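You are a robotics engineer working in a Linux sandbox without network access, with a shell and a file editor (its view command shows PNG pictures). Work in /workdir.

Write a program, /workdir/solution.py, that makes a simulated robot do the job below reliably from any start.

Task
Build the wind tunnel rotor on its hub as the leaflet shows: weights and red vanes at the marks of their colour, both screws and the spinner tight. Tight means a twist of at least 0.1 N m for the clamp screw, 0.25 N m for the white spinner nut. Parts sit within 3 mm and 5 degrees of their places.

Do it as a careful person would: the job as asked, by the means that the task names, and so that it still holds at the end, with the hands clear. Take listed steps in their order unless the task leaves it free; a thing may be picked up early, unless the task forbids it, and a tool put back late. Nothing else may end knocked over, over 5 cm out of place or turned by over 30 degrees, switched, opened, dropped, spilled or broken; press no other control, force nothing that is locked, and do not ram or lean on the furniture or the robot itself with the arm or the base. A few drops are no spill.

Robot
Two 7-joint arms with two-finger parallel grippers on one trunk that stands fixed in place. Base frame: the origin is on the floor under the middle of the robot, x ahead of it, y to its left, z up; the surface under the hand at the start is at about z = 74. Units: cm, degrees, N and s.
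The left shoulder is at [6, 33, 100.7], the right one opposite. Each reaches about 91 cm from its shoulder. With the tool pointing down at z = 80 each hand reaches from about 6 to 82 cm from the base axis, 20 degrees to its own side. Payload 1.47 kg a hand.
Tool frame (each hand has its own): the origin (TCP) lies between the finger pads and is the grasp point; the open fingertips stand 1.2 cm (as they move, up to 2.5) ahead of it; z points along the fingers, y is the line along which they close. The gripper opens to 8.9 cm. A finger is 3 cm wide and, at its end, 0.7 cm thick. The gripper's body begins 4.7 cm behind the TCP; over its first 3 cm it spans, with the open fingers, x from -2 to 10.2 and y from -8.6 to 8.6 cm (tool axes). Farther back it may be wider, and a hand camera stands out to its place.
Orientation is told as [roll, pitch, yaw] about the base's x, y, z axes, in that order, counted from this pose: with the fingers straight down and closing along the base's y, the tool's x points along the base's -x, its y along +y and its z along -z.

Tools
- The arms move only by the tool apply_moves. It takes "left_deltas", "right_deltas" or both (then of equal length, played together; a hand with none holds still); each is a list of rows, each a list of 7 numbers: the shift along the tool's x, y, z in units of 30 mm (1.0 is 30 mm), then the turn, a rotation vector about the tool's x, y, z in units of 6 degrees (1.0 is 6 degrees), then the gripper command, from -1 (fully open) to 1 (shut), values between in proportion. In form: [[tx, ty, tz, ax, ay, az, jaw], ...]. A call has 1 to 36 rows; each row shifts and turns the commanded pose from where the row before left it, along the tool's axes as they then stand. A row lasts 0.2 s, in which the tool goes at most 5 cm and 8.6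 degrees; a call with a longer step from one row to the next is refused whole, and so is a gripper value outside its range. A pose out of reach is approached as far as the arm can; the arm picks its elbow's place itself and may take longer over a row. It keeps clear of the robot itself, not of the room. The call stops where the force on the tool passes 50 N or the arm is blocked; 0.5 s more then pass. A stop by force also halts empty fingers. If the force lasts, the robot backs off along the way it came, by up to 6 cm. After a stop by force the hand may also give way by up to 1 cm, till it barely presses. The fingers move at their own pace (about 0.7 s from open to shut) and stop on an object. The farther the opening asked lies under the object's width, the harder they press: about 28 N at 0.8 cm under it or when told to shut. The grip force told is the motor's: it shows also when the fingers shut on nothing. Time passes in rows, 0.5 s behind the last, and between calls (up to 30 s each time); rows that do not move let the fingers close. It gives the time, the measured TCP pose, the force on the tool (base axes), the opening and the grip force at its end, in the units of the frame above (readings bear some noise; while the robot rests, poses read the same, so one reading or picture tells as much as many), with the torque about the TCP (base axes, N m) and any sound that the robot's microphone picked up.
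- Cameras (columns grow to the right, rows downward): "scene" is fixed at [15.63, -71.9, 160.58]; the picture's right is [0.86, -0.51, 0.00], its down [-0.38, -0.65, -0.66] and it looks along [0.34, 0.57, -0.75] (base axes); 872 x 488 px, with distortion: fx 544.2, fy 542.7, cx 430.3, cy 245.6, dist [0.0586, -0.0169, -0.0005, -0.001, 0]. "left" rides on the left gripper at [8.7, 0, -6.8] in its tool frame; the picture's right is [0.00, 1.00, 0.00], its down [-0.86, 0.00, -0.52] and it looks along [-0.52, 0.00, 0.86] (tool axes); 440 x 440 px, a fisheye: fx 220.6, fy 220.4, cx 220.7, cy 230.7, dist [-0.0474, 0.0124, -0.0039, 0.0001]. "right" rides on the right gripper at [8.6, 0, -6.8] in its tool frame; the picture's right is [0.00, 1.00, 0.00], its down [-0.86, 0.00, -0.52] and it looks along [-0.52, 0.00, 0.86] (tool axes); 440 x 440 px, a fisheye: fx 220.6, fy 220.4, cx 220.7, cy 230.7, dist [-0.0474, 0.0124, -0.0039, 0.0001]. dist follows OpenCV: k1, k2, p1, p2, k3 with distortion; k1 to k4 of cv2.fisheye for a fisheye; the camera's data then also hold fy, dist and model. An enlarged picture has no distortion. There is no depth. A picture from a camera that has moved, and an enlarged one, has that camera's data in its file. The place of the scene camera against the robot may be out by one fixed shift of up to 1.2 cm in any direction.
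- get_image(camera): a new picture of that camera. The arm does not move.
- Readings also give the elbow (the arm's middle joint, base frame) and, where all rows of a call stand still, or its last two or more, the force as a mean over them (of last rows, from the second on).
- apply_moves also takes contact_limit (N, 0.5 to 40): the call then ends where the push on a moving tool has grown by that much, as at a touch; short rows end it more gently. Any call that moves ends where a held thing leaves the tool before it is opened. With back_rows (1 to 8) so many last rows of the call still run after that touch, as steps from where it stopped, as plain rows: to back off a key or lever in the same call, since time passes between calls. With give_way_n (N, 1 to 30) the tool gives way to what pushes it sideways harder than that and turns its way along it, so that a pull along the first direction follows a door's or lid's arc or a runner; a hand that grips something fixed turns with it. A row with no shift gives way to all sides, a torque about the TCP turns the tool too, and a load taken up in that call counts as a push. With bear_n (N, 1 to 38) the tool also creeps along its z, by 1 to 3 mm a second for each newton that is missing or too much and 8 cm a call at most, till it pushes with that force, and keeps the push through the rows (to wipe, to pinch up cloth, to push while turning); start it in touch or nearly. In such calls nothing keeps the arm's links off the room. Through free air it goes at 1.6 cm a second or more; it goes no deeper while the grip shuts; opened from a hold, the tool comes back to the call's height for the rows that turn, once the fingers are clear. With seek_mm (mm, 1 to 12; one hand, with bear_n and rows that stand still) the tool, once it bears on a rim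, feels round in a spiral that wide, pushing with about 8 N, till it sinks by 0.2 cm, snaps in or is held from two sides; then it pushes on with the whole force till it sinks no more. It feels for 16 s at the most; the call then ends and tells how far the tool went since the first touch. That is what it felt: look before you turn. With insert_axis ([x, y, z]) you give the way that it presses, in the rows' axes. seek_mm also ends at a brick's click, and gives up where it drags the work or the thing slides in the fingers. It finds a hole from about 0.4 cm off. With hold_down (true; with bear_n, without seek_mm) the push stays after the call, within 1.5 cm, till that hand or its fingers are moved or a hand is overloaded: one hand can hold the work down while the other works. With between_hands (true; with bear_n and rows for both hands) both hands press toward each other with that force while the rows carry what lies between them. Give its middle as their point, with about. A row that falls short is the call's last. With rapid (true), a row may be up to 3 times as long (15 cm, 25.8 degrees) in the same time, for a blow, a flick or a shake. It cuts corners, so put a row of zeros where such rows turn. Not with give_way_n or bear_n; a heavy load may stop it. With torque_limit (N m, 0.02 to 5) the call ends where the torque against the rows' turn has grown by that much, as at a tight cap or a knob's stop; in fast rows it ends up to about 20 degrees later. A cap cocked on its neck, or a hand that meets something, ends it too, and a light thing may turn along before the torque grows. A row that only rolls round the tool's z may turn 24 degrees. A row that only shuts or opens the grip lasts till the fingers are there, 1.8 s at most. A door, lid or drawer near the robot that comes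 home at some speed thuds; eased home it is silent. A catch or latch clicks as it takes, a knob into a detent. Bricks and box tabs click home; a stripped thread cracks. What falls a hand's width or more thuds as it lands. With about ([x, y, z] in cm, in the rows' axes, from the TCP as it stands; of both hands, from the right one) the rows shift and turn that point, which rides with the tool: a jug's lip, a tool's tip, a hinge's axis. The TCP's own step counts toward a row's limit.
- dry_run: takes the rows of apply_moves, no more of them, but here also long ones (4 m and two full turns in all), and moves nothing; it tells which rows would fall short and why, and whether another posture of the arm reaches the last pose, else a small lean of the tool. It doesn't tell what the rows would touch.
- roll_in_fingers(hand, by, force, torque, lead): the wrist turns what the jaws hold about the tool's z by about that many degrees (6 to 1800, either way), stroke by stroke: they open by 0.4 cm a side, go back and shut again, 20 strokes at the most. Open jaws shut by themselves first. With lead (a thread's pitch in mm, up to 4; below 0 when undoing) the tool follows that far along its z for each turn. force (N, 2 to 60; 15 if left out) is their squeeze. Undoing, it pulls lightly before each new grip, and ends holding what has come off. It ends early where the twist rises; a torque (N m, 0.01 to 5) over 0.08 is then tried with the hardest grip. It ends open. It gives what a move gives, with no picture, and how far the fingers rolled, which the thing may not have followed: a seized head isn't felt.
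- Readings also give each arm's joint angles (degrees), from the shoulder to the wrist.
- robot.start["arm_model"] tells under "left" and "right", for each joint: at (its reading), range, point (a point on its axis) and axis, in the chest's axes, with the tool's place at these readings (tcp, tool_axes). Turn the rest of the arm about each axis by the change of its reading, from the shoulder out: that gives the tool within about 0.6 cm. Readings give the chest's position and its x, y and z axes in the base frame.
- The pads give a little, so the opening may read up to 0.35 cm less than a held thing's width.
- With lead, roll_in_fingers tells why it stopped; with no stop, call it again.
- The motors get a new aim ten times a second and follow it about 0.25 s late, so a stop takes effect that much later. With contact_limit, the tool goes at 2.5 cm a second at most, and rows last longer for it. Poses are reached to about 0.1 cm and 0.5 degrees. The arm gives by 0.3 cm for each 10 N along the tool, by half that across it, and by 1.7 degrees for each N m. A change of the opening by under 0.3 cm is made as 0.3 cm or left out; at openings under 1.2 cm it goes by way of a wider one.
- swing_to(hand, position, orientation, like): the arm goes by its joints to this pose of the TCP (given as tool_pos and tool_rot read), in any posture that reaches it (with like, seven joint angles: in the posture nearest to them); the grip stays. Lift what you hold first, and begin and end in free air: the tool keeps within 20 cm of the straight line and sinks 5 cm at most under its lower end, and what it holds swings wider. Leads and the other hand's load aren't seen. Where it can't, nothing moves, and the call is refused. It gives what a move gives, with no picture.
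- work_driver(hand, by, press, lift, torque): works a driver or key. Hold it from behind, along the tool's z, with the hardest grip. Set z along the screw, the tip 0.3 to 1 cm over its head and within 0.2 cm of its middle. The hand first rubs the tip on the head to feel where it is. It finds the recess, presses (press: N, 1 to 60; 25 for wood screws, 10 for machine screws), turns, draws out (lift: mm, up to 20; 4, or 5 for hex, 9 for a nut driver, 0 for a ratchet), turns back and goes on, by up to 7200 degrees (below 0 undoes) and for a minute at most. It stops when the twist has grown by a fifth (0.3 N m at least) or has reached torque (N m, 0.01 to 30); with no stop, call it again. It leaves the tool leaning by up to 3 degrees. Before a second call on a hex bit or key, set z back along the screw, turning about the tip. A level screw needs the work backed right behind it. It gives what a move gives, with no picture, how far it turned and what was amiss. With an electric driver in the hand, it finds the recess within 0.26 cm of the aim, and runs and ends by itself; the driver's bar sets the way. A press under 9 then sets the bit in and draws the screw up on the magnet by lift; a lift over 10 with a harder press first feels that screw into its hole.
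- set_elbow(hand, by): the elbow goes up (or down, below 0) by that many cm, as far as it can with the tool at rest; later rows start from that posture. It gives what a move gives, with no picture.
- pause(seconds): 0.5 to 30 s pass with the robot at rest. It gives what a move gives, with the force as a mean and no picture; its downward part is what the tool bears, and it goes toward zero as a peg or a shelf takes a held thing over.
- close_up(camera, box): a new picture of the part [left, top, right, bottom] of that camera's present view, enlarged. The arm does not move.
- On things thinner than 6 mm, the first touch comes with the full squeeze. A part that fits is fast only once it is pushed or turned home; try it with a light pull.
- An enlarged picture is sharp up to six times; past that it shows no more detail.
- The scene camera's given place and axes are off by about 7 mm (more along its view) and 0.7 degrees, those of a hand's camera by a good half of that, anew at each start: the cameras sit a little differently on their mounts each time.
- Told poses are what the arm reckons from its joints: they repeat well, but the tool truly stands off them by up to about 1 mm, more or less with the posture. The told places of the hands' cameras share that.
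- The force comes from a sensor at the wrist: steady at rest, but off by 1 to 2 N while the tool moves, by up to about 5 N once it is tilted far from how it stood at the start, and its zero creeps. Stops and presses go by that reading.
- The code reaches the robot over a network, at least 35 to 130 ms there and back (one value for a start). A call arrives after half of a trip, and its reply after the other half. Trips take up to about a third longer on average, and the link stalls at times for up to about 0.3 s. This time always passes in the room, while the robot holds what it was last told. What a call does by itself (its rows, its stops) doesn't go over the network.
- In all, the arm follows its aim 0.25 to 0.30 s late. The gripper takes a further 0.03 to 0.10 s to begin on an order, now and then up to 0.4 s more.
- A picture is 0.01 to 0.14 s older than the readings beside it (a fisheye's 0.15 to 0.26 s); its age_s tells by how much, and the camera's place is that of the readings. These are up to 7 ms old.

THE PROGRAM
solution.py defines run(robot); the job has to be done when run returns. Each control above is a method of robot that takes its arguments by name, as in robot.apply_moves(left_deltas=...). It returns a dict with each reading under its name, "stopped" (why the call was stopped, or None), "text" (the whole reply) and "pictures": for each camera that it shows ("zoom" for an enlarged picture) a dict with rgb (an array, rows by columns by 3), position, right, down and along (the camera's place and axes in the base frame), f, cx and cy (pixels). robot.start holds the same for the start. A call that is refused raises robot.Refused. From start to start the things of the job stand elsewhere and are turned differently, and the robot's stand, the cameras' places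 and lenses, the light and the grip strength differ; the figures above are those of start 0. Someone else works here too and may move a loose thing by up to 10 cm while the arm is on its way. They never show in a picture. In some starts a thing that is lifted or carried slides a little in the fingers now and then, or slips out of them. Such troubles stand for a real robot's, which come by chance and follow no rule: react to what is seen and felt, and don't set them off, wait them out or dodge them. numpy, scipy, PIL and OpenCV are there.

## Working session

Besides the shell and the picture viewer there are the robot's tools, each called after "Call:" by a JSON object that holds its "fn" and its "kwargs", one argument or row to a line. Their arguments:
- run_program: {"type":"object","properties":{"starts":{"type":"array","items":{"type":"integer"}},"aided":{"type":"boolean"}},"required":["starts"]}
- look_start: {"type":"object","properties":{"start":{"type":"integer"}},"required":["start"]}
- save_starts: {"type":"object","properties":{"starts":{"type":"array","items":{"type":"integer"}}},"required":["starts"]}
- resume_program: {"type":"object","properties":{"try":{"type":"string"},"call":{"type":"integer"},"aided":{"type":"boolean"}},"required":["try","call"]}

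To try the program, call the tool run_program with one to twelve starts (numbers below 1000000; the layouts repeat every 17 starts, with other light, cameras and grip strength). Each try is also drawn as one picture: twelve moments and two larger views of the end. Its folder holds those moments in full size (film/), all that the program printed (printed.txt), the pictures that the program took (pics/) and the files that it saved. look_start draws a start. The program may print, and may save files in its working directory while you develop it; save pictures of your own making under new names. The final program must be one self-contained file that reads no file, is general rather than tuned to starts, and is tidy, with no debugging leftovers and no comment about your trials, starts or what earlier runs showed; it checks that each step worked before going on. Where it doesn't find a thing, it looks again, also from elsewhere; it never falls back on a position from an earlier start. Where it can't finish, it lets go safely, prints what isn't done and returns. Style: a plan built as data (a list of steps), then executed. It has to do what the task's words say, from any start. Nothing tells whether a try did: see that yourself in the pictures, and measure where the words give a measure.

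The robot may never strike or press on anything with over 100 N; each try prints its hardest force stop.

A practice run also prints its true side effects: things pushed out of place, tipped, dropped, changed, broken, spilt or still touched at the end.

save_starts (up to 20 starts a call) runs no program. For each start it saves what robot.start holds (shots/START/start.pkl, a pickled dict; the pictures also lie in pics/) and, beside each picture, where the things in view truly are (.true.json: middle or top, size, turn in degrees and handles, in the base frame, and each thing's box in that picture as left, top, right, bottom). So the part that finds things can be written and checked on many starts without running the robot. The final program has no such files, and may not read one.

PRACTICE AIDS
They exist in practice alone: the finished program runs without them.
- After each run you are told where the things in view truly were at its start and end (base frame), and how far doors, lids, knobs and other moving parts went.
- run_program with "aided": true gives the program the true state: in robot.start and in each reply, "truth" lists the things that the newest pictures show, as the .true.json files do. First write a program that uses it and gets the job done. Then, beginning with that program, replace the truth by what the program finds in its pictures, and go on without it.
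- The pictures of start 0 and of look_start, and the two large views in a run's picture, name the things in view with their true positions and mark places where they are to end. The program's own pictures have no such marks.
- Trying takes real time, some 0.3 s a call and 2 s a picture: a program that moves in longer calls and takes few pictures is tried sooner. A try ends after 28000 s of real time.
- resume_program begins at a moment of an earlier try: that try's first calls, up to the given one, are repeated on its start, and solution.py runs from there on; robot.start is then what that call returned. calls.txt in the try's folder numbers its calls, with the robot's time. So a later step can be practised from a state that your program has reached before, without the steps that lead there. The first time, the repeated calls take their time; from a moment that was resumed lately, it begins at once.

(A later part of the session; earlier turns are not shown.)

```bash
cd /workdir && cat src/10_core.py src/20_fit.py
```

```text
import contextlib
import functools
import itertools
import math
from collections import Counter, namedtuple
from dataclasses import dataclass, replace

import cv2
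import numpy as np
from scipy import ndimage
from scipy.optimize import least_squares
from scipy.spatial import ConvexHull
from scipy.spatial.transform import Rotation

# ---------------------------------------------------------------- geometry
# Lengths are in cm, angles in degrees. A pose is a 4 x 4 matrix.

DOWN = np.diag([-1.0, 1.0, -1.0])      # the tool's axes at orientation [0, 0, 0]
EX, EY, EZ = np.eye(3)


def unit(v):
    v = np.asarray(v, float)
    return v / max(np.linalg.norm(v), 1e-12)


def norm(v):
    return float(np.linalg.norm(v))


def wrap(angle, period=360.0):
    return (angle + period / 2) % period - period / 2


def heading(v):
    return math.degrees(math.atan2(v[1], v[0]))


def ray(angle, length=1.0):
    a = math.radians(angle)
    return np.array([math.cos(a) * length, math.sin(a) * length, 0.0])


def rotm(rotvec):
    """The matrix of a rotation vector given in degrees."""
    return cv2.Rodrigues(np.radians(np.asarray(rotvec, float)))[0]


def rotv(matrix):
    return Rotation.from_matrix(matrix[:3, :3]).as_rotvec(degrees=True)


def pose(p=(0, 0, 0), r=None):
    m = np.eye(4)
    m[:3, 3] = p
    if r is not None:
        m[:3, :3] = r
    return m


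def shift(x=0.0, y=0.0, z=0.0):
    return pose((x, y, z))


def turn(x=0.0, y=0.0, z=0.0):
    return pose(r=rotm((x, y, z)))


def inv(m):
    return pose(-m[:3, :3].T @ m[:3, 3], m[:3, :3].T)


def put(m, points):
    return np.asarray(points, float) @ m[:3, :3].T + m[:3, 3]


def moved(m, step):
    return pose(m[:3, 3] + step, m[:3, :3])


def at_height(m, z):
    return pose((m[0, 3], m[1, 3], z), m[:3, :3])


def upright(p, yaw):
    """The tool pointing straight down; its camera stands on the side yaw + 180."""
    return pose(p, rotm((0, 0, yaw)) @ DOWN)


def tilt_of(m, axis=EZ):
    return math.degrees(math.acos(np.clip(m[:3, 2] @ axis, -1, 1)))


def yaw_of(m):
    return heading(m[:3, 0])


def align(a, b):
    """The smallest rotation that takes direction a to direction b."""
    a, b = unit(a), unit(b)
    axis = np.cross(a, b)
    return rotm(unit(axis) * math.degrees(math.atan2(norm(axis), a @ b)))


def gap(a, b):
    """Distance and angle between two poses."""
    return norm(a[:3, 3] - b[:3, 3]), norm(rotv(a[:3, :3].T @ b[:3, :3]))


def between(a, b, share):
    return pose(a[:3, 3] * (1 - share) + b[:3, 3] * share, a[:3, :3] @ rotm(rotv(inv(a) @ b) * share))


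class Trouble(Exception):
    """A step did not work out."""


class Lost(Trouble):
    """A thing is not where it was taken to be."""


# -------------------------------------------------------------- kinematics

class Chain:
    """An arm's joints, for judging reach and for choosing which way to turn the wrist."""

    def __init__(self, model, chest):
        self.at = np.array(model["at"], float)
        self.limits = np.array(model["range"], float)
        self.points = put(chest, model["point"])
        self.axes = np.array([unit(chest[:3, :3] @ a) for a in model["axis"]])
        axes = Rotation.from_matrix(np.array(model["tool_axes"]).T).as_matrix()
        self.tool = chest @ pose(model["tcp"], axes)
        self.shoulder = self.points[0]
        self.sense = self.axes[0][2]

    def forward(self, q):
        """The tool's pose, and a point and the axis of each joint."""
        r, t = np.eye(3), np.zeros(3)
        points, axes = np.empty((7, 3)), np.empty((7, 3))
        for i in range(7):
            points[i], axes[i] = r @ self.points[i] + t, r @ self.axes[i]
            r = rotm(axes[i] * (q[i] - self.at[i])) @ r
            t = points[i] - r @ self.points[i]
        return pose(t, r) @ self.tool, points, axes

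    def may_reach(self, goal):
        return norm(put(goal, (0, 0, -20)) - self.shoulder) < 74

    def toward(self, q, goal, wish=np.zeros(7), free=True):
        """Joint angles that bring the tool nearer to the goal, and how far it was from there.

        The free joints turn as little as can be, but for that part of the wish that leaves the tool at rest.
        """
        now, points, axes = self.forward(q)
        error = np.r_[(goal[:3, 3] - now[:3, 3]) / 30, np.radians(rotv(goal[:3, :3] @ now[:3, :3].T))]
        jac = np.vstack([np.cross(axes, now[:3, 3] - points).T / 30, axes.T]) * free
        change = wish + jac.T @ np.linalg.solve(jac @ jac.T + 2e-4 * np.eye(6), np.degrees(error) - jac @ wish)
        q = q + change * min(1.0, 25 / max(np.abs(change).max(), 1e-9))
        q[3] = np.clip(q[3], 26.0, 172.0)      # the elbow, between stretched and folded
        return q, norm(error)

    def track(self, q, path):
        """The joint angles at each pose of a path on which the arm sets out with these."""
        for where in path:
            wanted, _ = self.toward(q, where)
            q = np.clip(wanted, *self.limits.T)
            q, _ = self.toward(q, where, free=q == wanted)
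            yield q

    def solve(self, goal, margin=6.0):
        """Joint angles for this pose with the elbow up, or None if it is out of easy reach."""
        if not self.may_reach(goal):
            return None
        q = np.array([self.sense * heading(put(goal, (0, 0, -20)) - self.shoulder), 10, 0, 95, 0, 70, 0], float)
        now, _, axes = self.forward(q)
        q[6] = heading(now[:3, :3].T @ align(goal[:3, 2], now[:3, 2]) @ goal[:3, 0]) * np.sign(axes[6] @ now[:3, 2])
        for step in range(39):
            q, error = self.toward(q, goal, q * (0, 0, -0.5, 0, -0.075, 0, 0) * (step < 11))
            if step > 11 and error < 1e-3:
                q[6] = wrap(q[6])
                inside = (q[:6] > self.limits[:6, 0] + margin) & (q[:6] < self.limits[:6, 1] - margin)
                return q if inside.all() and q[3] < 168 else None
        return None

    def forearm(self, q):
        """The forearm's pose: its origin is in the wrist, z points to the elbow, and the wrist bends about y."""
        _, points, axes = self.forward(q)
        back = -self.sense * axes[4]
        return pose(points[5], np.column_stack([np.cross(axes[5], back), axes[5], back]))


# ----------------------------------------------------------------- cameras

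class View:
    """An enlarged picture with the place and the lens of its camera."""

    def __init__(self, picture, fix=None):
        self.rgb = picture["rgb"]
        axes = np.column_stack([picture["right"], picture["down"], picture["along"]])
        self.told = pose(picture["position"], Rotation.from_matrix(axes).as_matrix())
        self.f = np.array([picture["f"], picture.get("fy", picture["f"])], float)
        self.centre = np.array([picture["cx"], picture["cy"]], float)
        self.size = np.array(self.rgb.shape[1::-1])
        self.balance = np.ones(3, np.float32)
        self.fingers = []
        self.correct(np.eye(4) if fix is None else fix)

    def correct(self, fix):
        self.pose = self.told @ fix
        self.eye = self.pose[:3, 3]

    def project(self, points, camera=None):
        camera = self.pose if camera is None else camera
        c = (np.asarray(points, float) - camera[:3, 3]) @ camera[:3, :3]
        return c[..., :2] / np.maximum(c[..., 2:], 0.3) * self.f + self.centre

    def rays(self, pixels):
        xy = (np.asarray(pixels, float) - self.centre) / self.f
        c = np.concatenate([xy, np.ones_like(xy[..., :1])], -1) @ self.pose[:3, :3].T
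        return c / np.linalg.norm(c, axis=-1, keepdims=True)

    def at_height(self, pixels, z):
        d = self.rays(pixels)
        return self.eye + d * (z - self.eye[2]) / np.minimum(d[..., 2:], -1e-3)

    def scale(self, point):
        """Pixels per cm at a point."""
        return self.f[0] / max((point - self.eye) @ self.pose[:3, 2], 2.0)

    def shows(self, pixels, border=0):
        return ((pixels >= border) & (pixels <= self.size - 1 - border)).all(-1)


# ------------------------------------------------------------------ shapes
# A shape is a list of convex pieces, each given by its corners.

def box(x0, x1, y0, y1, z0, z1):
    return np.array(list(itertools.product((x0, x1), (y0, y1), (z0, z1))), float)


def soft_box(x0, x1, y0, y1, z0, z1, edge):
    """A box with rounded edges."""
    ball = np.array([unit(v) for v in itertools.product((-1, 0, 1), repeat=3) if any(v)])
    core = box(x0 + edge, x1 - edge, y0 + edge, y1 - edge, z0 + edge, z1 - edge)
    outward = np.sign(core - core.mean(0))
    return np.vstack([c + edge * ball[(ball * s >= 0).all(1)] for c, s in zip(core, outward)])


def lathe(*profile, sides=32):
    """A body of revolution about z, from (radius, z) pairs."""
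    circle = np.array([ray(360 * k / sides) for k in range(sides)])
    return np.vstack([circle * r + z * EZ for r, z in profile])


def hull_of(pixels):
    return cv2.convexHull(pixels.astype(np.float32), returnPoints=False)[:, 0]


def depth_inside(polygon, pixels):
    """How far each pixel lies inside a convex polygon; below 0 outside."""
    edges = np.roll(polygon, -1, 0) - polygon
    out = np.c_[edges[:, 1], -edges[:, 0]] / np.maximum(np.linalg.norm(edges, axis=1), 1e-9)[:, None]
    return ((polygon * out).sum(1) - pixels @ out.T).min(1)


def silhouette(view, pieces, scale=1.0):
    """The mask of these pieces (in the base frame) in a view."""
    mask = np.zeros(np.round(view.size[::-1] * scale).astype(int), np.uint8)
    for piece in pieces:
        pixels = np.clip((view.project(piece) + 0.5) * scale - 0.5, -4000, 4000)
        cv2.fillConvexPoly(mask, np.round(pixels[hull_of(pixels)] * 16).astype(np.int32), 1, shift=4)
    return mask


def placed(where, shape):
    return [put(where, piece) for piece in shape]


def outline(view, shape, where, spacing):
    """Points on a shape's outline (in its own frame) and their outward normals in the picture."""
    polygons, points, normals, owner = [], [], [], []
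    for i, piece in enumerate(shape):
        pixels = view.project(put(where, piece))
        ring = hull_of(pixels)
        polygons.append(pixels[ring])
        ring = np.r_[ring, ring[0]]
        edges = np.diff(pixels[ring], axis=0)
        lengths = np.maximum(np.linalg.norm(edges, axis=1), 1e-9)
        way = np.r_[0, np.cumsum(lengths)]
        at = np.arange(spacing / 2, way[-1], max(spacing, way[-1] / 600))
        k = np.searchsorted(way, at) - 1
        share = ((at - way[k]) / lengths[k])[:, None]
        points.append(piece[ring[k]] * (1 - share) + piece[ring[k + 1]] * share)
        normals.append(np.c_[edges[k, 1], -edges[k, 0]] / lengths[k, None])
        owner.append(np.full(len(k), i))
    points, normals, owner = np.vstack(points), np.vstack(normals), np.concatenate(owner)
    beside = view.project(put(where, points)) + 1.5 * normals
    free = np.ones(len(points), bool)
    for i, polygon in enumerate(polygons):
        if len(shape) > 1 and len(polygon) > 2:
            free &= (owner == i) | (depth_inside(polygon, beside) < 0)
    return points[free], normals[free]


def sample(image, pixels):
    pixels = np.asarray(pixels, np.float32)
    grid = pixels if pixels.ndim == 3 else pixels[None]
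    values = cv2.remap(image, grid[..., 0], grid[..., 1], cv2.INTER_LINEAR,
                       borderMode=cv2.BORDER_REPLICATE)
    return values if pixels.ndim == 3 else values[0]


# ----------------------------------------------------------------- colours

def ramp(x, low, high):
    return np.clip((x - low) / (high - low), 0, 1)


def white_balance(views):
    """The gains that make the bench grey in these views of one camera."""
    colours = []
    for view in views:
        small = cv2.resize(view.rgb, (110, 110), interpolation=cv2.INTER_AREA).astype(np.float32)
        grey = small.mean(-1)
        even = cv2.morphologyEx(grey, cv2.MORPH_GRADIENT, np.ones((5, 5))) < 0.1 * grey + 1
        colours.append(np.median(small[even & (grey > 0.65 * np.percentile(grey[even], 90))], 0))
    return np.median([c[1] / c for c in colours], 0).astype(np.float32)


# How much a pixel is of each colour, from its redness r and blueness b (logarithms of
# their ratio to green) and from its lightness against the bench's.
COLOURS = {
    "red": lambda r, b, light: ramp(r, 0.2, 0.75) * ramp(b + 0.3 * r, -0.12, 0.0),
    "orange": lambda r, b, light: ramp(r, 0.3, 0.52) * ramp(b + 0.3 * r, 0.0, -0.1),
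    "green": lambda r, b, light: ramp(r, -0.1, -0.42) * ramp(b, 0.05, -0.05),
    "blue": lambda r, b, light: ramp(b - r, 0.3, 0.95),
    "yellow": lambda r, b, light: ramp(b + 1.7 * np.abs(r), -0.02, -0.2) * ramp(light, 0.1, 0.2),
    "wood": lambda r, b, light: (ramp(r - b, 0.1, 0.32) * ramp(r, 0.5, 0.38)
                                 * ramp(b + 1.7 * r, -0.2, -0.05) * ramp(b + 0.3 * r, 0.0, -0.05)),
    "steel": lambda r, b, light: ramp(b - r / 2, 0.025, 0.14) * ramp(b - r, 0.5, 0.35),
    "white": lambda r, b, light: ramp(b - r / 2, 0.02, 0.06) * ramp(b - r, 0.4, 0.3) * ramp(light, 0.45, 0.65),
    "black": lambda r, b, light: (ramp(light - 1.5 * np.clip(b, 0, 0.12), 0.65, 0.25)
                                  * ramp(r - b, 0.3, 0.05) * ramp(b - r, 0.5, 0.3)),
    "vivid": lambda r, b, light: ramp(np.abs(r - b + 0.15), 0.1, 0.9),
    "not bench": lambda r, b, light: 1 - ramp(np.hypot(r, b), 0.11, 0.06) * ramp(light, 0.42, 0.6),
}


@functools.lru_cache(maxsize=3)
def tints(view):
    """A view's balanced picture, with the redness, blueness and lightness of each pixel."""
    rgb = cv2.GaussianBlur(view.rgb.astype(np.float32), (0, 0), 0.8) * view.balance
    r, g, b = cv2.split(cv2.log(rgb + 12))
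    r, b, light = r - g, b - g, sum(cv2.split(rgb)) / 3
    bench = light[(r * r + b * b < 0.04 ** 2) & (light > 70) & (light < 240)]
    level = np.percentile(bench[::7], 60) if len(bench) > 3000 else 170.0
    return rgb, r, b, light / float(level)


@functools.lru_cache(maxsize=48)
def channel(view, name):
    """An image in which things of this colour are high.

    "any" keeps all three colours. "metal" is what glints or is darker than its surroundings.
    "print" is where thin dark lines lie close together on a light ground.
    """
    rgb, r, b, light = tints(view)

    def closed(image, cm, operation=cv2.MORPH_CLOSE):
        side = 2 * max(2, int(cm / 2 * view.scale(view.at_height(view.size / 2, BENCH)))) + 1
        return cv2.morphologyEx(image, operation, np.ones((side, side)))
    if name == "any":
        return rgb / 200
    if name == "metal":
        return np.maximum(ramp(light / (closed(light, 2) + 0.01), 0.85, 0.6), COLOURS["white"](r, b, light))
    if name == "print":
        ground = closed(light, 0.5)
        lines = ramp(light / (ground + 0.01), 0.94, 0.88) * ramp(ground, 0.45, 0.6) * ramp(np.hypot(r, b), 0.16, 0.1)
        return closed(closed(lines, 5), 5, cv2.MORPH_OPEN)
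    return COLOURS[name](r, b, light).astype(np.float32)


# ---------------------------------------------------------- fitting shapes

def edge_strength(view, colour, pixels, normals, offsets):
    """How sharply the colour falls off along each normal, at each offset."""
    profile = sample(channel(view, colour), pixels[:, None] + normals[:, None] * offsets[None, :, None])
    slope = -ndimage.gaussian_filter1d(profile, 1.6, axis=1, order=1) * 8
    return np.linalg.norm(slope, axis=2) if slope.ndim == 3 else slope


def visible_outline(view, shape, where, fingers, hide):
    spacing = float(np.clip(0.12 * view.scale(where[:3, 3]), 3, 6))
    points, normals = outline(view, shape, where, spacing)
    pixels = view.project(put(where, points))
    keep = view.shows(pixels, 3)
    if keep.any():
        keep &= sample(fingers, pixels) == 0
        for thing in hide:
            keep &= ~thing.hides(put(where, points), view.eye)
    return points[keep], pixels[keep], normals[keep]


def best_shift(view, traces, reach):
    """The shift in the picture, within reach pixels, at which these outlines meet most edges."""
    step = max(1.0, reach / 22)
    line = np.arange(-reach, reach + step / 2, step)
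    shifts = np.stack(np.meshgrid(line, line), -1).reshape(-1, 2)
    total = np.zeros(len(shifts))
    thin = max(1, sum(len(t[2]) for t in traces) // 150)
    for colour, _, pixels, normals in traces:
        image = cv2.GaussianBlur(channel(view, colour), (0, 0), step * 0.6)
        at = pixels[::thin, None] + shifts[None]
        across = normals[::thin, None] * (1 + step * 0.7)
        fall = sample(image, at - across) - sample(image, at + across)
        fall = np.linalg.norm(fall, axis=2) if fall.ndim == 3 else fall
        total += np.tanh(np.maximum(fall, 0) / 0.2).sum(0)
    return shifts[np.argmax(total * (1 - 0.1 * (shifts ** 2).sum(1) / reach ** 2))]


def find_edges(view, colour, pixels, normals, reach):
    """The nearest clear edge along each normal, and whether there is one."""
    offsets = np.arange(-reach - 3, reach + 3.1, 0.5)
    strength = edge_strength(view, colour, pixels, normals, offsets)
    before, here, after = strength[:, 4:-6], strength[:, 5:-5], strength[:, 6:-4]
    offsets = offsets[5:-5]
    merit = np.where((here >= before) & (here >= after), np.sqrt(np.maximum(here, 0)), 0)
    k = np.argmax(merit * np.exp(-0.6 * (offsets / reach) ** 2), 1)
    i = np.arange(len(k))
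    bend = np.minimum(before[i, k] - 2 * here[i, k] + after[i, k], -1e-6)
    offset = offsets[k] + 0.25 * np.clip((before[i, k] - after[i, k]) / bend, -1, 1)
    return pixels + normals * offset[:, None], merit[i, k] ** 2 > 0.055


def fit(views, features, guess, freedom, reach=0.3, search=0.0, hide=(), axes=None, arm=None):
    """Moves a model till its outlines lie on the edges in the views.

    features: (shape, colour) pairs. freedom: how far the guess may be off along and about
    the axes (the base's unless given). hide: things that may stand in the way.
    With arm, the mount of its camera is corrected as well.
    Returns the pose and the share of the outline that was found.
    """
    axes = np.eye(3) if axes is None else axes
    spread = np.r_[freedom, (0.5, 0.5, 0.7, 0.5, 0.5, 0.5) if arm else np.zeros(6)]
    free = np.flatnonzero(spread)
    x = np.zeros(12)
    if arm:
        x[6:] = np.r_[arm.fix[:3, 3], rotv(arm.fix)]
    masks = [cv2.dilate(silhouette(v, v.fingers), np.ones((7, 7), np.uint8)) for v in views]

    def unpack(x):
        where = pose(guess[:3, 3] + axes @ x[:3], rotm(axes @ x[3:6]) @ guess[:3, :3])
        return where, pose(x[6:9], rotm(x[9:]))

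    def misses(x, matches):
        where, fix = unpack(x)
        return np.concatenate([
            ((v.project(put(where, points), v.told @ fix if arm else None) - edges) * normals).sum(1) / scale
            for v, scale, points, edges, normals in matches])

    stages = ([search] if search else []) + [reach, reach * 0.7, reach * 0.45, reach * 0.3, 0.06]
    for stage, span in enumerate(stages):
        where, matches, count = unpack(x)[0], [], 0
        for view, mask in zip(views, masks):
            scale = view.scale(where[:3, 3])
            traces = [(colour, *visible_outline(view, shape, where, mask, hide)) for shape, colour in features]
            traces = [t for t in traces if len(t[1])]
            searching = search and stage == 0 and traces
            offset = best_shift(view, traces, span * scale) if searching else None
            for colour, points, pixels, normals in traces:
                count += len(points)
                if searching:
                    matches.append((view, scale, points, pixels + offset, normals))
                else:
                    edges, ok = find_edges(view, colour, pixels, normals, max(span * scale, 2.0))
                    matches.append((view, scale, points[ok], edges[ok], normals[ok]))
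        if sum(len(m[2]) for m in matches) < 6:
            return guess, 0.0
        noise = np.concatenate([np.full(len(m[2]), max(span / 4, 0.025, 0.6 / m[1])) for m in matches])
        for _ in range(3):
            miss = misses(x, matches)
            jac = np.array([(misses(x + 1e-3 * np.eye(12)[k], matches) - miss) / 1e-3 for k in free])
            weight = 0.2 / (noise ** 2 + miss ** 2)
            prior = 1 / spread[free] ** 2
            if len(free):
                x[free] -= np.linalg.solve((jac * weight) @ jac.T + np.diag(prior),
                                           jac @ (weight * miss) + prior * x[free])
        if arm:
            arm.fix = unpack(x)[1]
            for view in views:
                view.correct(arm.fix)
    return unpack(x)[0], float((np.abs(misses(x, matches)) < 2.4 * noise).sum() / count)
```

```bash
cd /workdir && cat src/25_models.py src/27_world.py src/28_kinds.py
```

```text
# ------------------------------------------------------------------ models

BENCH = 74.0
FULL_OPENING = 8.87


def tip_of(opening):
    """How far the fingertips stand ahead of the TCP."""
    return math.sqrt(5.47 ** 2 - (opening / 2 - 0.85) ** 2) - 2.93


def finger_pieces(opening):
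    """Both fingers with their links, in the tool's frame."""
    t, y = tip_of(opening), opening / 2
    one = [box(-1.55, 1.55, y, y + 0.7, t - 4.0, t),
           box(-0.8, 0.8, y, y + 1.35, t - 4.6, t - 0.9),
           np.vstack([box(-1.45, 1.45, y + 0.3, y + 1.7, t - 4.1, t - 4.1),
                      box(-1.45, 1.45, 0.75 * y + 0.3, y + 2.0, -4.7, -4.7),
                      box(-0.8, 0.8, y + 2, 5.35 + 0.74 * y, -4.7 - 0.55 * y, -3.5 - 0.7 * y)])]
    return one + [piece * (1, -1, 1) for piece in one]


PALM = box(-2.3, 2.4, -5.1, 5.1, -8, -4.7)
HAND_BODY = [np.vstack([box(-2.3, 2.3, -5.1, 5.1, -4.7, -4.7), box(-3.8, 3.8, -4.8, 4.8, -15, -15)]),
             box(-5.8, -3.0, -2.2, 2.2, -12, -8),
             np.vstack([box(7.3, 11, -1.3, 1.3, -9.9, -6.4), box(3, 4, -0.6, 0.6, -13, -11.5)]),
             lathe((4.6, -15), (5.0, -29), sides=8)]
FOREARM_SHAPE = [np.vstack([put(turn(x=90), lathe((4.5, -8.2), (4.5, 8.2), sides=12)), lathe((5.3, 17), sides=12)]),
                 lathe((5.3, 17), (8, 38), sides=12)]

HUB_HEIGHT = 6.6
BOLT_CIRCLE, SOCKET_CIRCLE, SWEEP = 3.6, 6.8, 16.6
SHAFT_TOP, POST_HEIGHT = 7.9, 1.4
SHAFT = [lathe((0.77, 0), (0.77, 6.35), (0.5, 6.55)), lathe((0.5, 6.5), (0.5, SHAFT_TOP))]
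POST = lathe((0.62, 0), (0.62, POST_HEIGHT), sides=12)
HUB_BODY = lathe((8.4, -2.4), (8.4, 0), sides=48)
HUB_RINGS = [ray(22.5 + 90 * k, BOLT_CIRCLE) for k in range(4)]
RED_MARKS = [box(s * 5.51, s * 8.1, u * 0.757, u * 1.542, 0, 0) for s in (1, -1) for u in (1, -1)]
HUB_MARKS = [([lathe((1.234, 0)) + p for p in HUB_RINGS], "vivid"), (RED_MARKS, "red")]


def blade_pieces():
    stations = ((1.2, 0.5, 0.45), (1.78, 0.62, 0.42), (2.47, 0.9, 0.33), (3.8, 1.91, 0.3),
                (4.84, 1.92, 0.3), (8.36, 1.64, 0.17), (9.29, 1.39, 0.13), (9.81, 0.92, 0.08))
    a = np.radians(np.arange(0, 360, 22.5))
    cuts = [put(shift(x, 0, 0.7) @ turn(x=blade_twist(x)), np.c_[0 * a, c * np.cos(a), t * np.sin(a)])
            for x, c, t in stations]
    return [np.vstack(cuts[:2]), np.vstack(cuts[1:3]), np.vstack(cuts[2:])]


def blade_twist(x):
    return 38.3 - 2.76 * (x - 1.3)


# A vane's origin is under the middle of its root block; x runs to the tip.
BLOCK = soft_box(-1.2, 1.2, -0.9, 0.9, 0, 1.38, 0.07)
TENON = np.vstack([box(-0.9, 0.9, -0.5, 0.5, -1.66, 0), box(-0.75, 0.75, -0.35, 0.35, -1.81, 0)])
BLADE = blade_pieces()
VANE = [BLOCK, TENON, *BLADE]

# Round parts have their origin in the middle of their foot.
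WEIGHT = [lathe((0.6, 0), (0.7, 0.1), (0.7, 2.7), (0.6, 2.8))]
PIN = [lathe((0.45, 0), (0.6, 0.18), (0.6, 4.22), (0.45, 4.4))]
SHANK, HEAD = 1.0, 0.55
SCREW = [lathe((0.22, 0), (0.29, 0.08), (0.29, SHANK)),
         lathe((0.5, SHANK), (0.54, SHANK + 0.05), (0.54, SHANK + HEAD - 0.15), (0.42, SHANK + HEAD))]
DISC_THICKNESS = 0.32
DISC = [lathe((7.8, 0), (7.8, DISC_THICKNESS), sides=64), lathe((1.9, DISC_THICKNESS), (1.9, 2.0), (1.8, 2.1))]
YELLOW_RING = [lathe((2.6, 0), (2.7, 0.1), (2.7, 1.7), (2.6, 1.8))]
GREEN_RING = [lathe((2.6, 0), (2.7, 0.1), (2.7, 1.2), (2.6, 1.3))]
SPINNER = [lathe((2.7, 0), (2.7, 1.6)),
           lathe((2.6, 1.6), (2.3, 3.0), (1.8, 4.1), (1.0, 5.1), (0.15, 5.6))]

TRAY_HEIGHT = 1.5
TRAY = [soft_box(-8.4, 8.4, -4.2, 4.2, 0, TRAY_HEIGHT, 0.05)]
RACK_HEIGHT = 2.6
RACK = [soft_box(-1.7, 1.7, -16.8, 16.8, 0, RACK_HEIGHT, 0.05), box(1.7, 8.0, -16.8, 16.8, 0, 0.4)]
RACK_SLOTS = [shift(0, 4.2 * (k - 3.5), RACK_HEIGHT) for k in range(8)]
STAND_HEIGHT = 7.0
STAND = [box(-3.4, 3.4, -5.2, 5.2, 0, STAND_HEIGHT)]

# The driver's origin is the tip of its bit.
DRIVER_BODY = soft_box(-2.1, 2.1, -2.1, 2.1, 11.5, 22.1, 0.6)
BIT_TIP = lathe((0.04, 0), (0.28, 0.75), (0.28, 2.0))
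DRIVER_SHAPE = [DRIVER_BODY, BIT_TIP, lathe((0.32, 2.0), (0.32, 8.6), sides=12),
                lathe((0.55, 8.6), (1.45, 9.5), (1.45, 11.4), sides=12), box(-3.15, 3.15, -0.4, 0.4, 10.0, 10.8)]
IN_STAND = shift(z=0.5)


# ------------------------------------------------------- things, clearance

def planes_of(piece):
    return np.unique(np.round(ConvexHull(piece).equations, 3), axis=0)


def middle_of(pieces):
    corners = np.vstack(pieces)
    return (corners.min(0) + corners.max(0)) / 2


def skin(pieces, spacing, extra=0.0):
    """Points all over these pieces; the fourth column is the extra room that each asks for."""
    points = []
    for piece in pieces:
        for a, b, c in piece[ConvexHull(piece).simplices]:
            n = math.ceil(max(norm(b - a), norm(c - a), norm(c - b)) / spacing)
            u, v = np.array([(i, j) for i in range(n + 1) for j in range(n + 1 - i)]).T / n
            points.append(a + np.outer(u, b - a) + np.outer(v, c - a))
    points = np.vstack([*pieces, *points])
    points = points[np.unique(np.round(points / (0.7 * spacing)), axis=0, return_index=True)[1]]
    return np.c_[points, np.full(len(points), extra)]


def carried(where, points):
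    return np.c_[put(where, points[:, :3]), points[:, 3]]


class Kind:
    """A sort of thing.

    colour: what it is spotted by. features: the (shape, colour) pairs that its pose is fitted
    by. rests: the (roll, pitch) angles at which it can lie. mark: the part of it that shows
    its colour as it stands, if not the whole. alike: the turns that leave it looking the same.
    """

    def __init__(self, name, shape, colour=None, features=None, rests=((0, 0),), mark=None, alike=None):
        self.name, self.shape, self.colour = name, shape, colour
        self.features = features or [(shape, colour)]
        self.mark = mark or shape
        self.alike = alike or [np.eye(4)]
        self.round = len(self.alike) > 2
        self.corners = np.vstack(shape)
        self.middle = middle_of(shape)
        self.radius = float(np.linalg.norm(self.corners - self.middle, axis=1).max())
        self.solids = [(planes_of(p), p.min(0), p.max(0)) for p in shape]
        self.rests = [self.settled(turn(y=pitch) @ turn(x=roll)) for roll, pitch in rests]

    def settled(self, where, floor=BENCH):
        """This pose, raised or lowered till the thing stands on the floor given."""
        return moved(where, (floor - put(where, self.corners)[:, 2].min()) * EZ)

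    def marked(self, where):
        return placed(where, self.mark if tilt_of(where) < 10 else self.shape)

    def skin(self):
        return skin(self.shape, 0.4 + self.radius / 20)


class Thing:
    """A thing at its place. It is sure once its pose is known well enough to plan a grip by."""

    def __init__(self, kind, where, quality=1.0, sure=False):
        self.kind, self.where, self.quality, self.sure = kind, where, quality, sure
        self.fitted = self.tight = self.shut_in = False

    @property
    def middle(self):
        return put(self.where, self.kind.middle)

    @property
    def corners(self):
        return put(self.where, self.kind.corners)

    @property
    def pieces(self):
        return placed(self.where, self.kind.shape)

    def distance(self, points, most):
        """The least distance from these points to the thing, told up to most."""
        span = most + points[:, 3].max()
        near = points[np.linalg.norm(points[:, :3] - self.middle, axis=1) < self.kind.radius + span]
        local = put(inv(self.where), near[:, :3])
        for planes, low, high in self.kind.solids if len(near) else ():
            k = ((local > low - span) & (local < high + span)).all(1)
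            if k.any():
                most = min(most, ((local[k] @ planes[:, :3].T + planes[:, 3]).max(1) - near[k, 3]).min())
        return float(most)

    def hides(self, points, eye):
        """Which of these points lie in the thing, or behind it as seen from the eye."""
        hidden = np.zeros(len(points), bool)
        sight = points - eye
        aside = np.linalg.norm(np.cross(sight, self.middle - eye), axis=1) / np.linalg.norm(sight, axis=1)
        if aside.min() < self.kind.radius:
            local = put(inv(self.where), np.vstack([eye, points]))
            for planes, _, _ in self.kind.solids:
                out = local @ planes[:, :3].T + planes[:, 3] + 0.04
                crossing = out[1:] / np.where(np.abs(out[1:] - out[0]) < 1e-9, 1e-9, out[1:] - out[0])
                enter = np.where(out[1:] > 0, np.where(out[0] > 0, 2, crossing), 0).max(1)
                leave = np.where((out[0] > 0) & (out[1:] <= 0), crossing, 1).min(1)
                hidden |= (enter < leave) & (out[0] > 0).any()
        return hidden


def clearance(things, points, poses, most=1.0, enough=-9.0, floor=BENCH):
    """The least distance from the things and the floor to points carried through the poses.

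    The search ends as soon as it falls under enough.
    """
    middles = [thing.middle for thing in things]
    for where in poses:
        world = carried(where, points)
        low, high = (world[:, :3] - world[:, 3:]).min(0), (world[:, :3] + world[:, 3:]).max(0)
        most = min(most, low[2] - floor)
        for thing, middle in zip(things, middles):
            if most >= enough and norm(middle - np.clip(middle, low, high)) < thing.kind.radius + most:
                most = thing.distance(world, most)
        if most < enough:
            break
    return most


@functools.lru_cache(maxsize=None)
def hand(opening):
    """The gripper at this opening."""
    p = finger_pieces(opening)
    kind = Kind("hand", p + HAND_BODY)
    kind.skin = np.vstack([skin(p[0:2] + p[3:5], 0.45), skin([p[2], p[5]], 0.9, 0.25), skin(HAND_BODY, 1.3, 0.45)])
    return kind


# ------------------------------------------------------ the sorts of things

BOTH_WAYS = [np.eye(4), turn(z=180)]
ROUND = [turn(z=angle) for angle in range(0, 360, 15)]
STANDING_OR_LYING = ((0, 0), (0, 90))
VANE_RESTS = ((-75.5, -3.1), (-12, 14), (120, 0), (165, 5))


def reversible(length):
    return ROUND + [shift(z=length) @ turn(x=180) @ spin for spin in ROUND]


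def circle(radius, x=0.0, y=0.0, z=0.0):
    return lathe((radius, z)) + (x, y, 0)


FOREARM = Kind("forearm", FOREARM_SHAPE)
HUB = Kind("hub", [HUB_BODY, put(turn(z=-22.5), box(-7.5, 7.5, -7.5, 7.5, -HUB_HEIGHT, -5.0)),
                   lathe((5.5, -5.4), (5.5, -2.4), sides=12), *SHAFT,
                   *(POST + ray(a, BOLT_CIRCLE) for a in (67.5, 247.5))], "steel", HUB_MARKS)
ROTOR = Kind("rotor", [lathe((SWEEP, -0.6), (SWEEP, 2.0))])
SHEET = np.vstack([box(0, 0, -21.1, 21.1, 0, 0), box(14.3, 14.3, -21.1, 21.1, 26.3, 26.3)])
LEAFLET = Kind("leaflet", [np.vstack([SHEET, box(-0.3, 18.7, -21.3, 21.3, 0, 0)])], "print",
               [([SHEET], "print"), ([SHEET], "any")], mark=[box(0, 6, -21, 21, 0, 0)])
TRAY_HOLES = {"weight": [(x, -2.1, 0.8) for x in (-6.3, -2.1, 2.1, 6.3)],
              "pin": [(x, 2.1, 0.7) for x in (-6.3, -2.1)], "screw": [(x, 2.1, 0.38) for x in (2.1, 6.3)]}
TRAY_KIND = Kind("tray", TRAY, "wood", [(TRAY, "wood"), (
    [circle(r, x, y, TRAY_HEIGHT) for holes in TRAY_HOLES.values() for x, y, r in holes], "any")])
RACK_KIND = Kind("rack", RACK, "not bench", [(RACK, "wood"), ([box(-1.7, 1.7, -16.8, 16.8, 2.6, 2.6)], "any")])
STAND_KIND = Kind("stand", STAND, "wood", [(STAND, "wood"), (placed(IN_STAND, [DRIVER_BODY]), "orange")])
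DRIVER = Kind("driver", DRIVER_SHAPE, "orange", [([DRIVER_BODY], "orange"), ([BIT_TIP], "any")],
              rests=((90, 0),), mark=[box(-2.1, 2.1, -2.1, 2.1, 22.1, 22.1)])
BLUE_WEIGHT = Kind("blue weight", WEIGHT, "blue", rests=STANDING_OR_LYING, alike=reversible(2.8))
BRASS_WEIGHT = Kind("brass weight", WEIGHT, "yellow", rests=STANDING_OR_LYING, alike=reversible(2.8))
DOWEL = Kind("dowel pin", PIN, "metal", [(PIN, "any")], STANDING_OR_LYING, [circle(0.55, z=4.4)], reversible(4.4))
RED_VANE = Kind("red vane", VANE, "red", rests=VANE_RESTS)
BLACK_VANE = Kind("black vane", VANE, "black", rests=VANE_RESTS)
DISC_HOLES = [circle(r, s * x, s * y, 0.2) for s in (1, -1) for r, x, y in ((0.38, 3.6, 0), (0.7, 0, 3.6))]
CLAMP = Kind("clamp disc", DISC, "white", [(DISC, "steel"), (DISC_HOLES, "any")], alike=BOTH_WAYS)
CLAMP_SCREW = Kind("screw", SCREW, "metal", [(SCREW, "any")], rests=((0, 75),), alike=ROUND)
YELLOW = Kind("yellow ring", YELLOW_RING, "yellow", alike=ROUND)
GREEN = Kind("green ring", GREEN_RING, "green", alike=ROUND)
NUT = Kind("spinner", SPINNER, "white", [(SPINNER, "any")], alike=ROUND)

# The places in the tray and the rack where each sort of part is kept.
SLOTS = {kind: (TRAY_KIND, [shift(x, y, z) for x, y, _ in TRAY_HOLES[holes]])
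         for kind, holes, z in ((BLUE_WEIGHT, "weight", 0.6), (BRASS_WEIGHT, "weight", 0.6), (DOWEL, "pin", 0.6),
                                (CLAMP_SCREW, "screw", 1.12))}
SLOTS[RED_VANE] = SLOTS[BLACK_VANE] = (RACK_KIND, RACK_SLOTS)
SLOTS[DRIVER] = (STAND_KIND, [IN_STAND @ turn(z=spin) for spin in (0, -28, 28)])
# The turns that a thing's colour alone, seen from above, does not tell apart.
SPINS = {LEAFLET: (0, 180), TRAY_KIND: (0, 180), RACK_KIND: (0, 180), CLAMP_SCREW: range(0, 360, 60),
         CLAMP: range(0, 180, 12)}
STOCK = ((LEAFLET, 1), (CLAMP, 1), (RACK_KIND, 1), (TRAY_KIND, 1), (YELLOW, 1), (GREEN, 1), (RED_VANE, 2),
         (BLACK_VANE, 6), (NUT, 1), (BLUE_WEIGHT, 2), (BRASS_WEIGHT, 2), (DOWEL, 2), (CLAMP_SCREW, 2))
```

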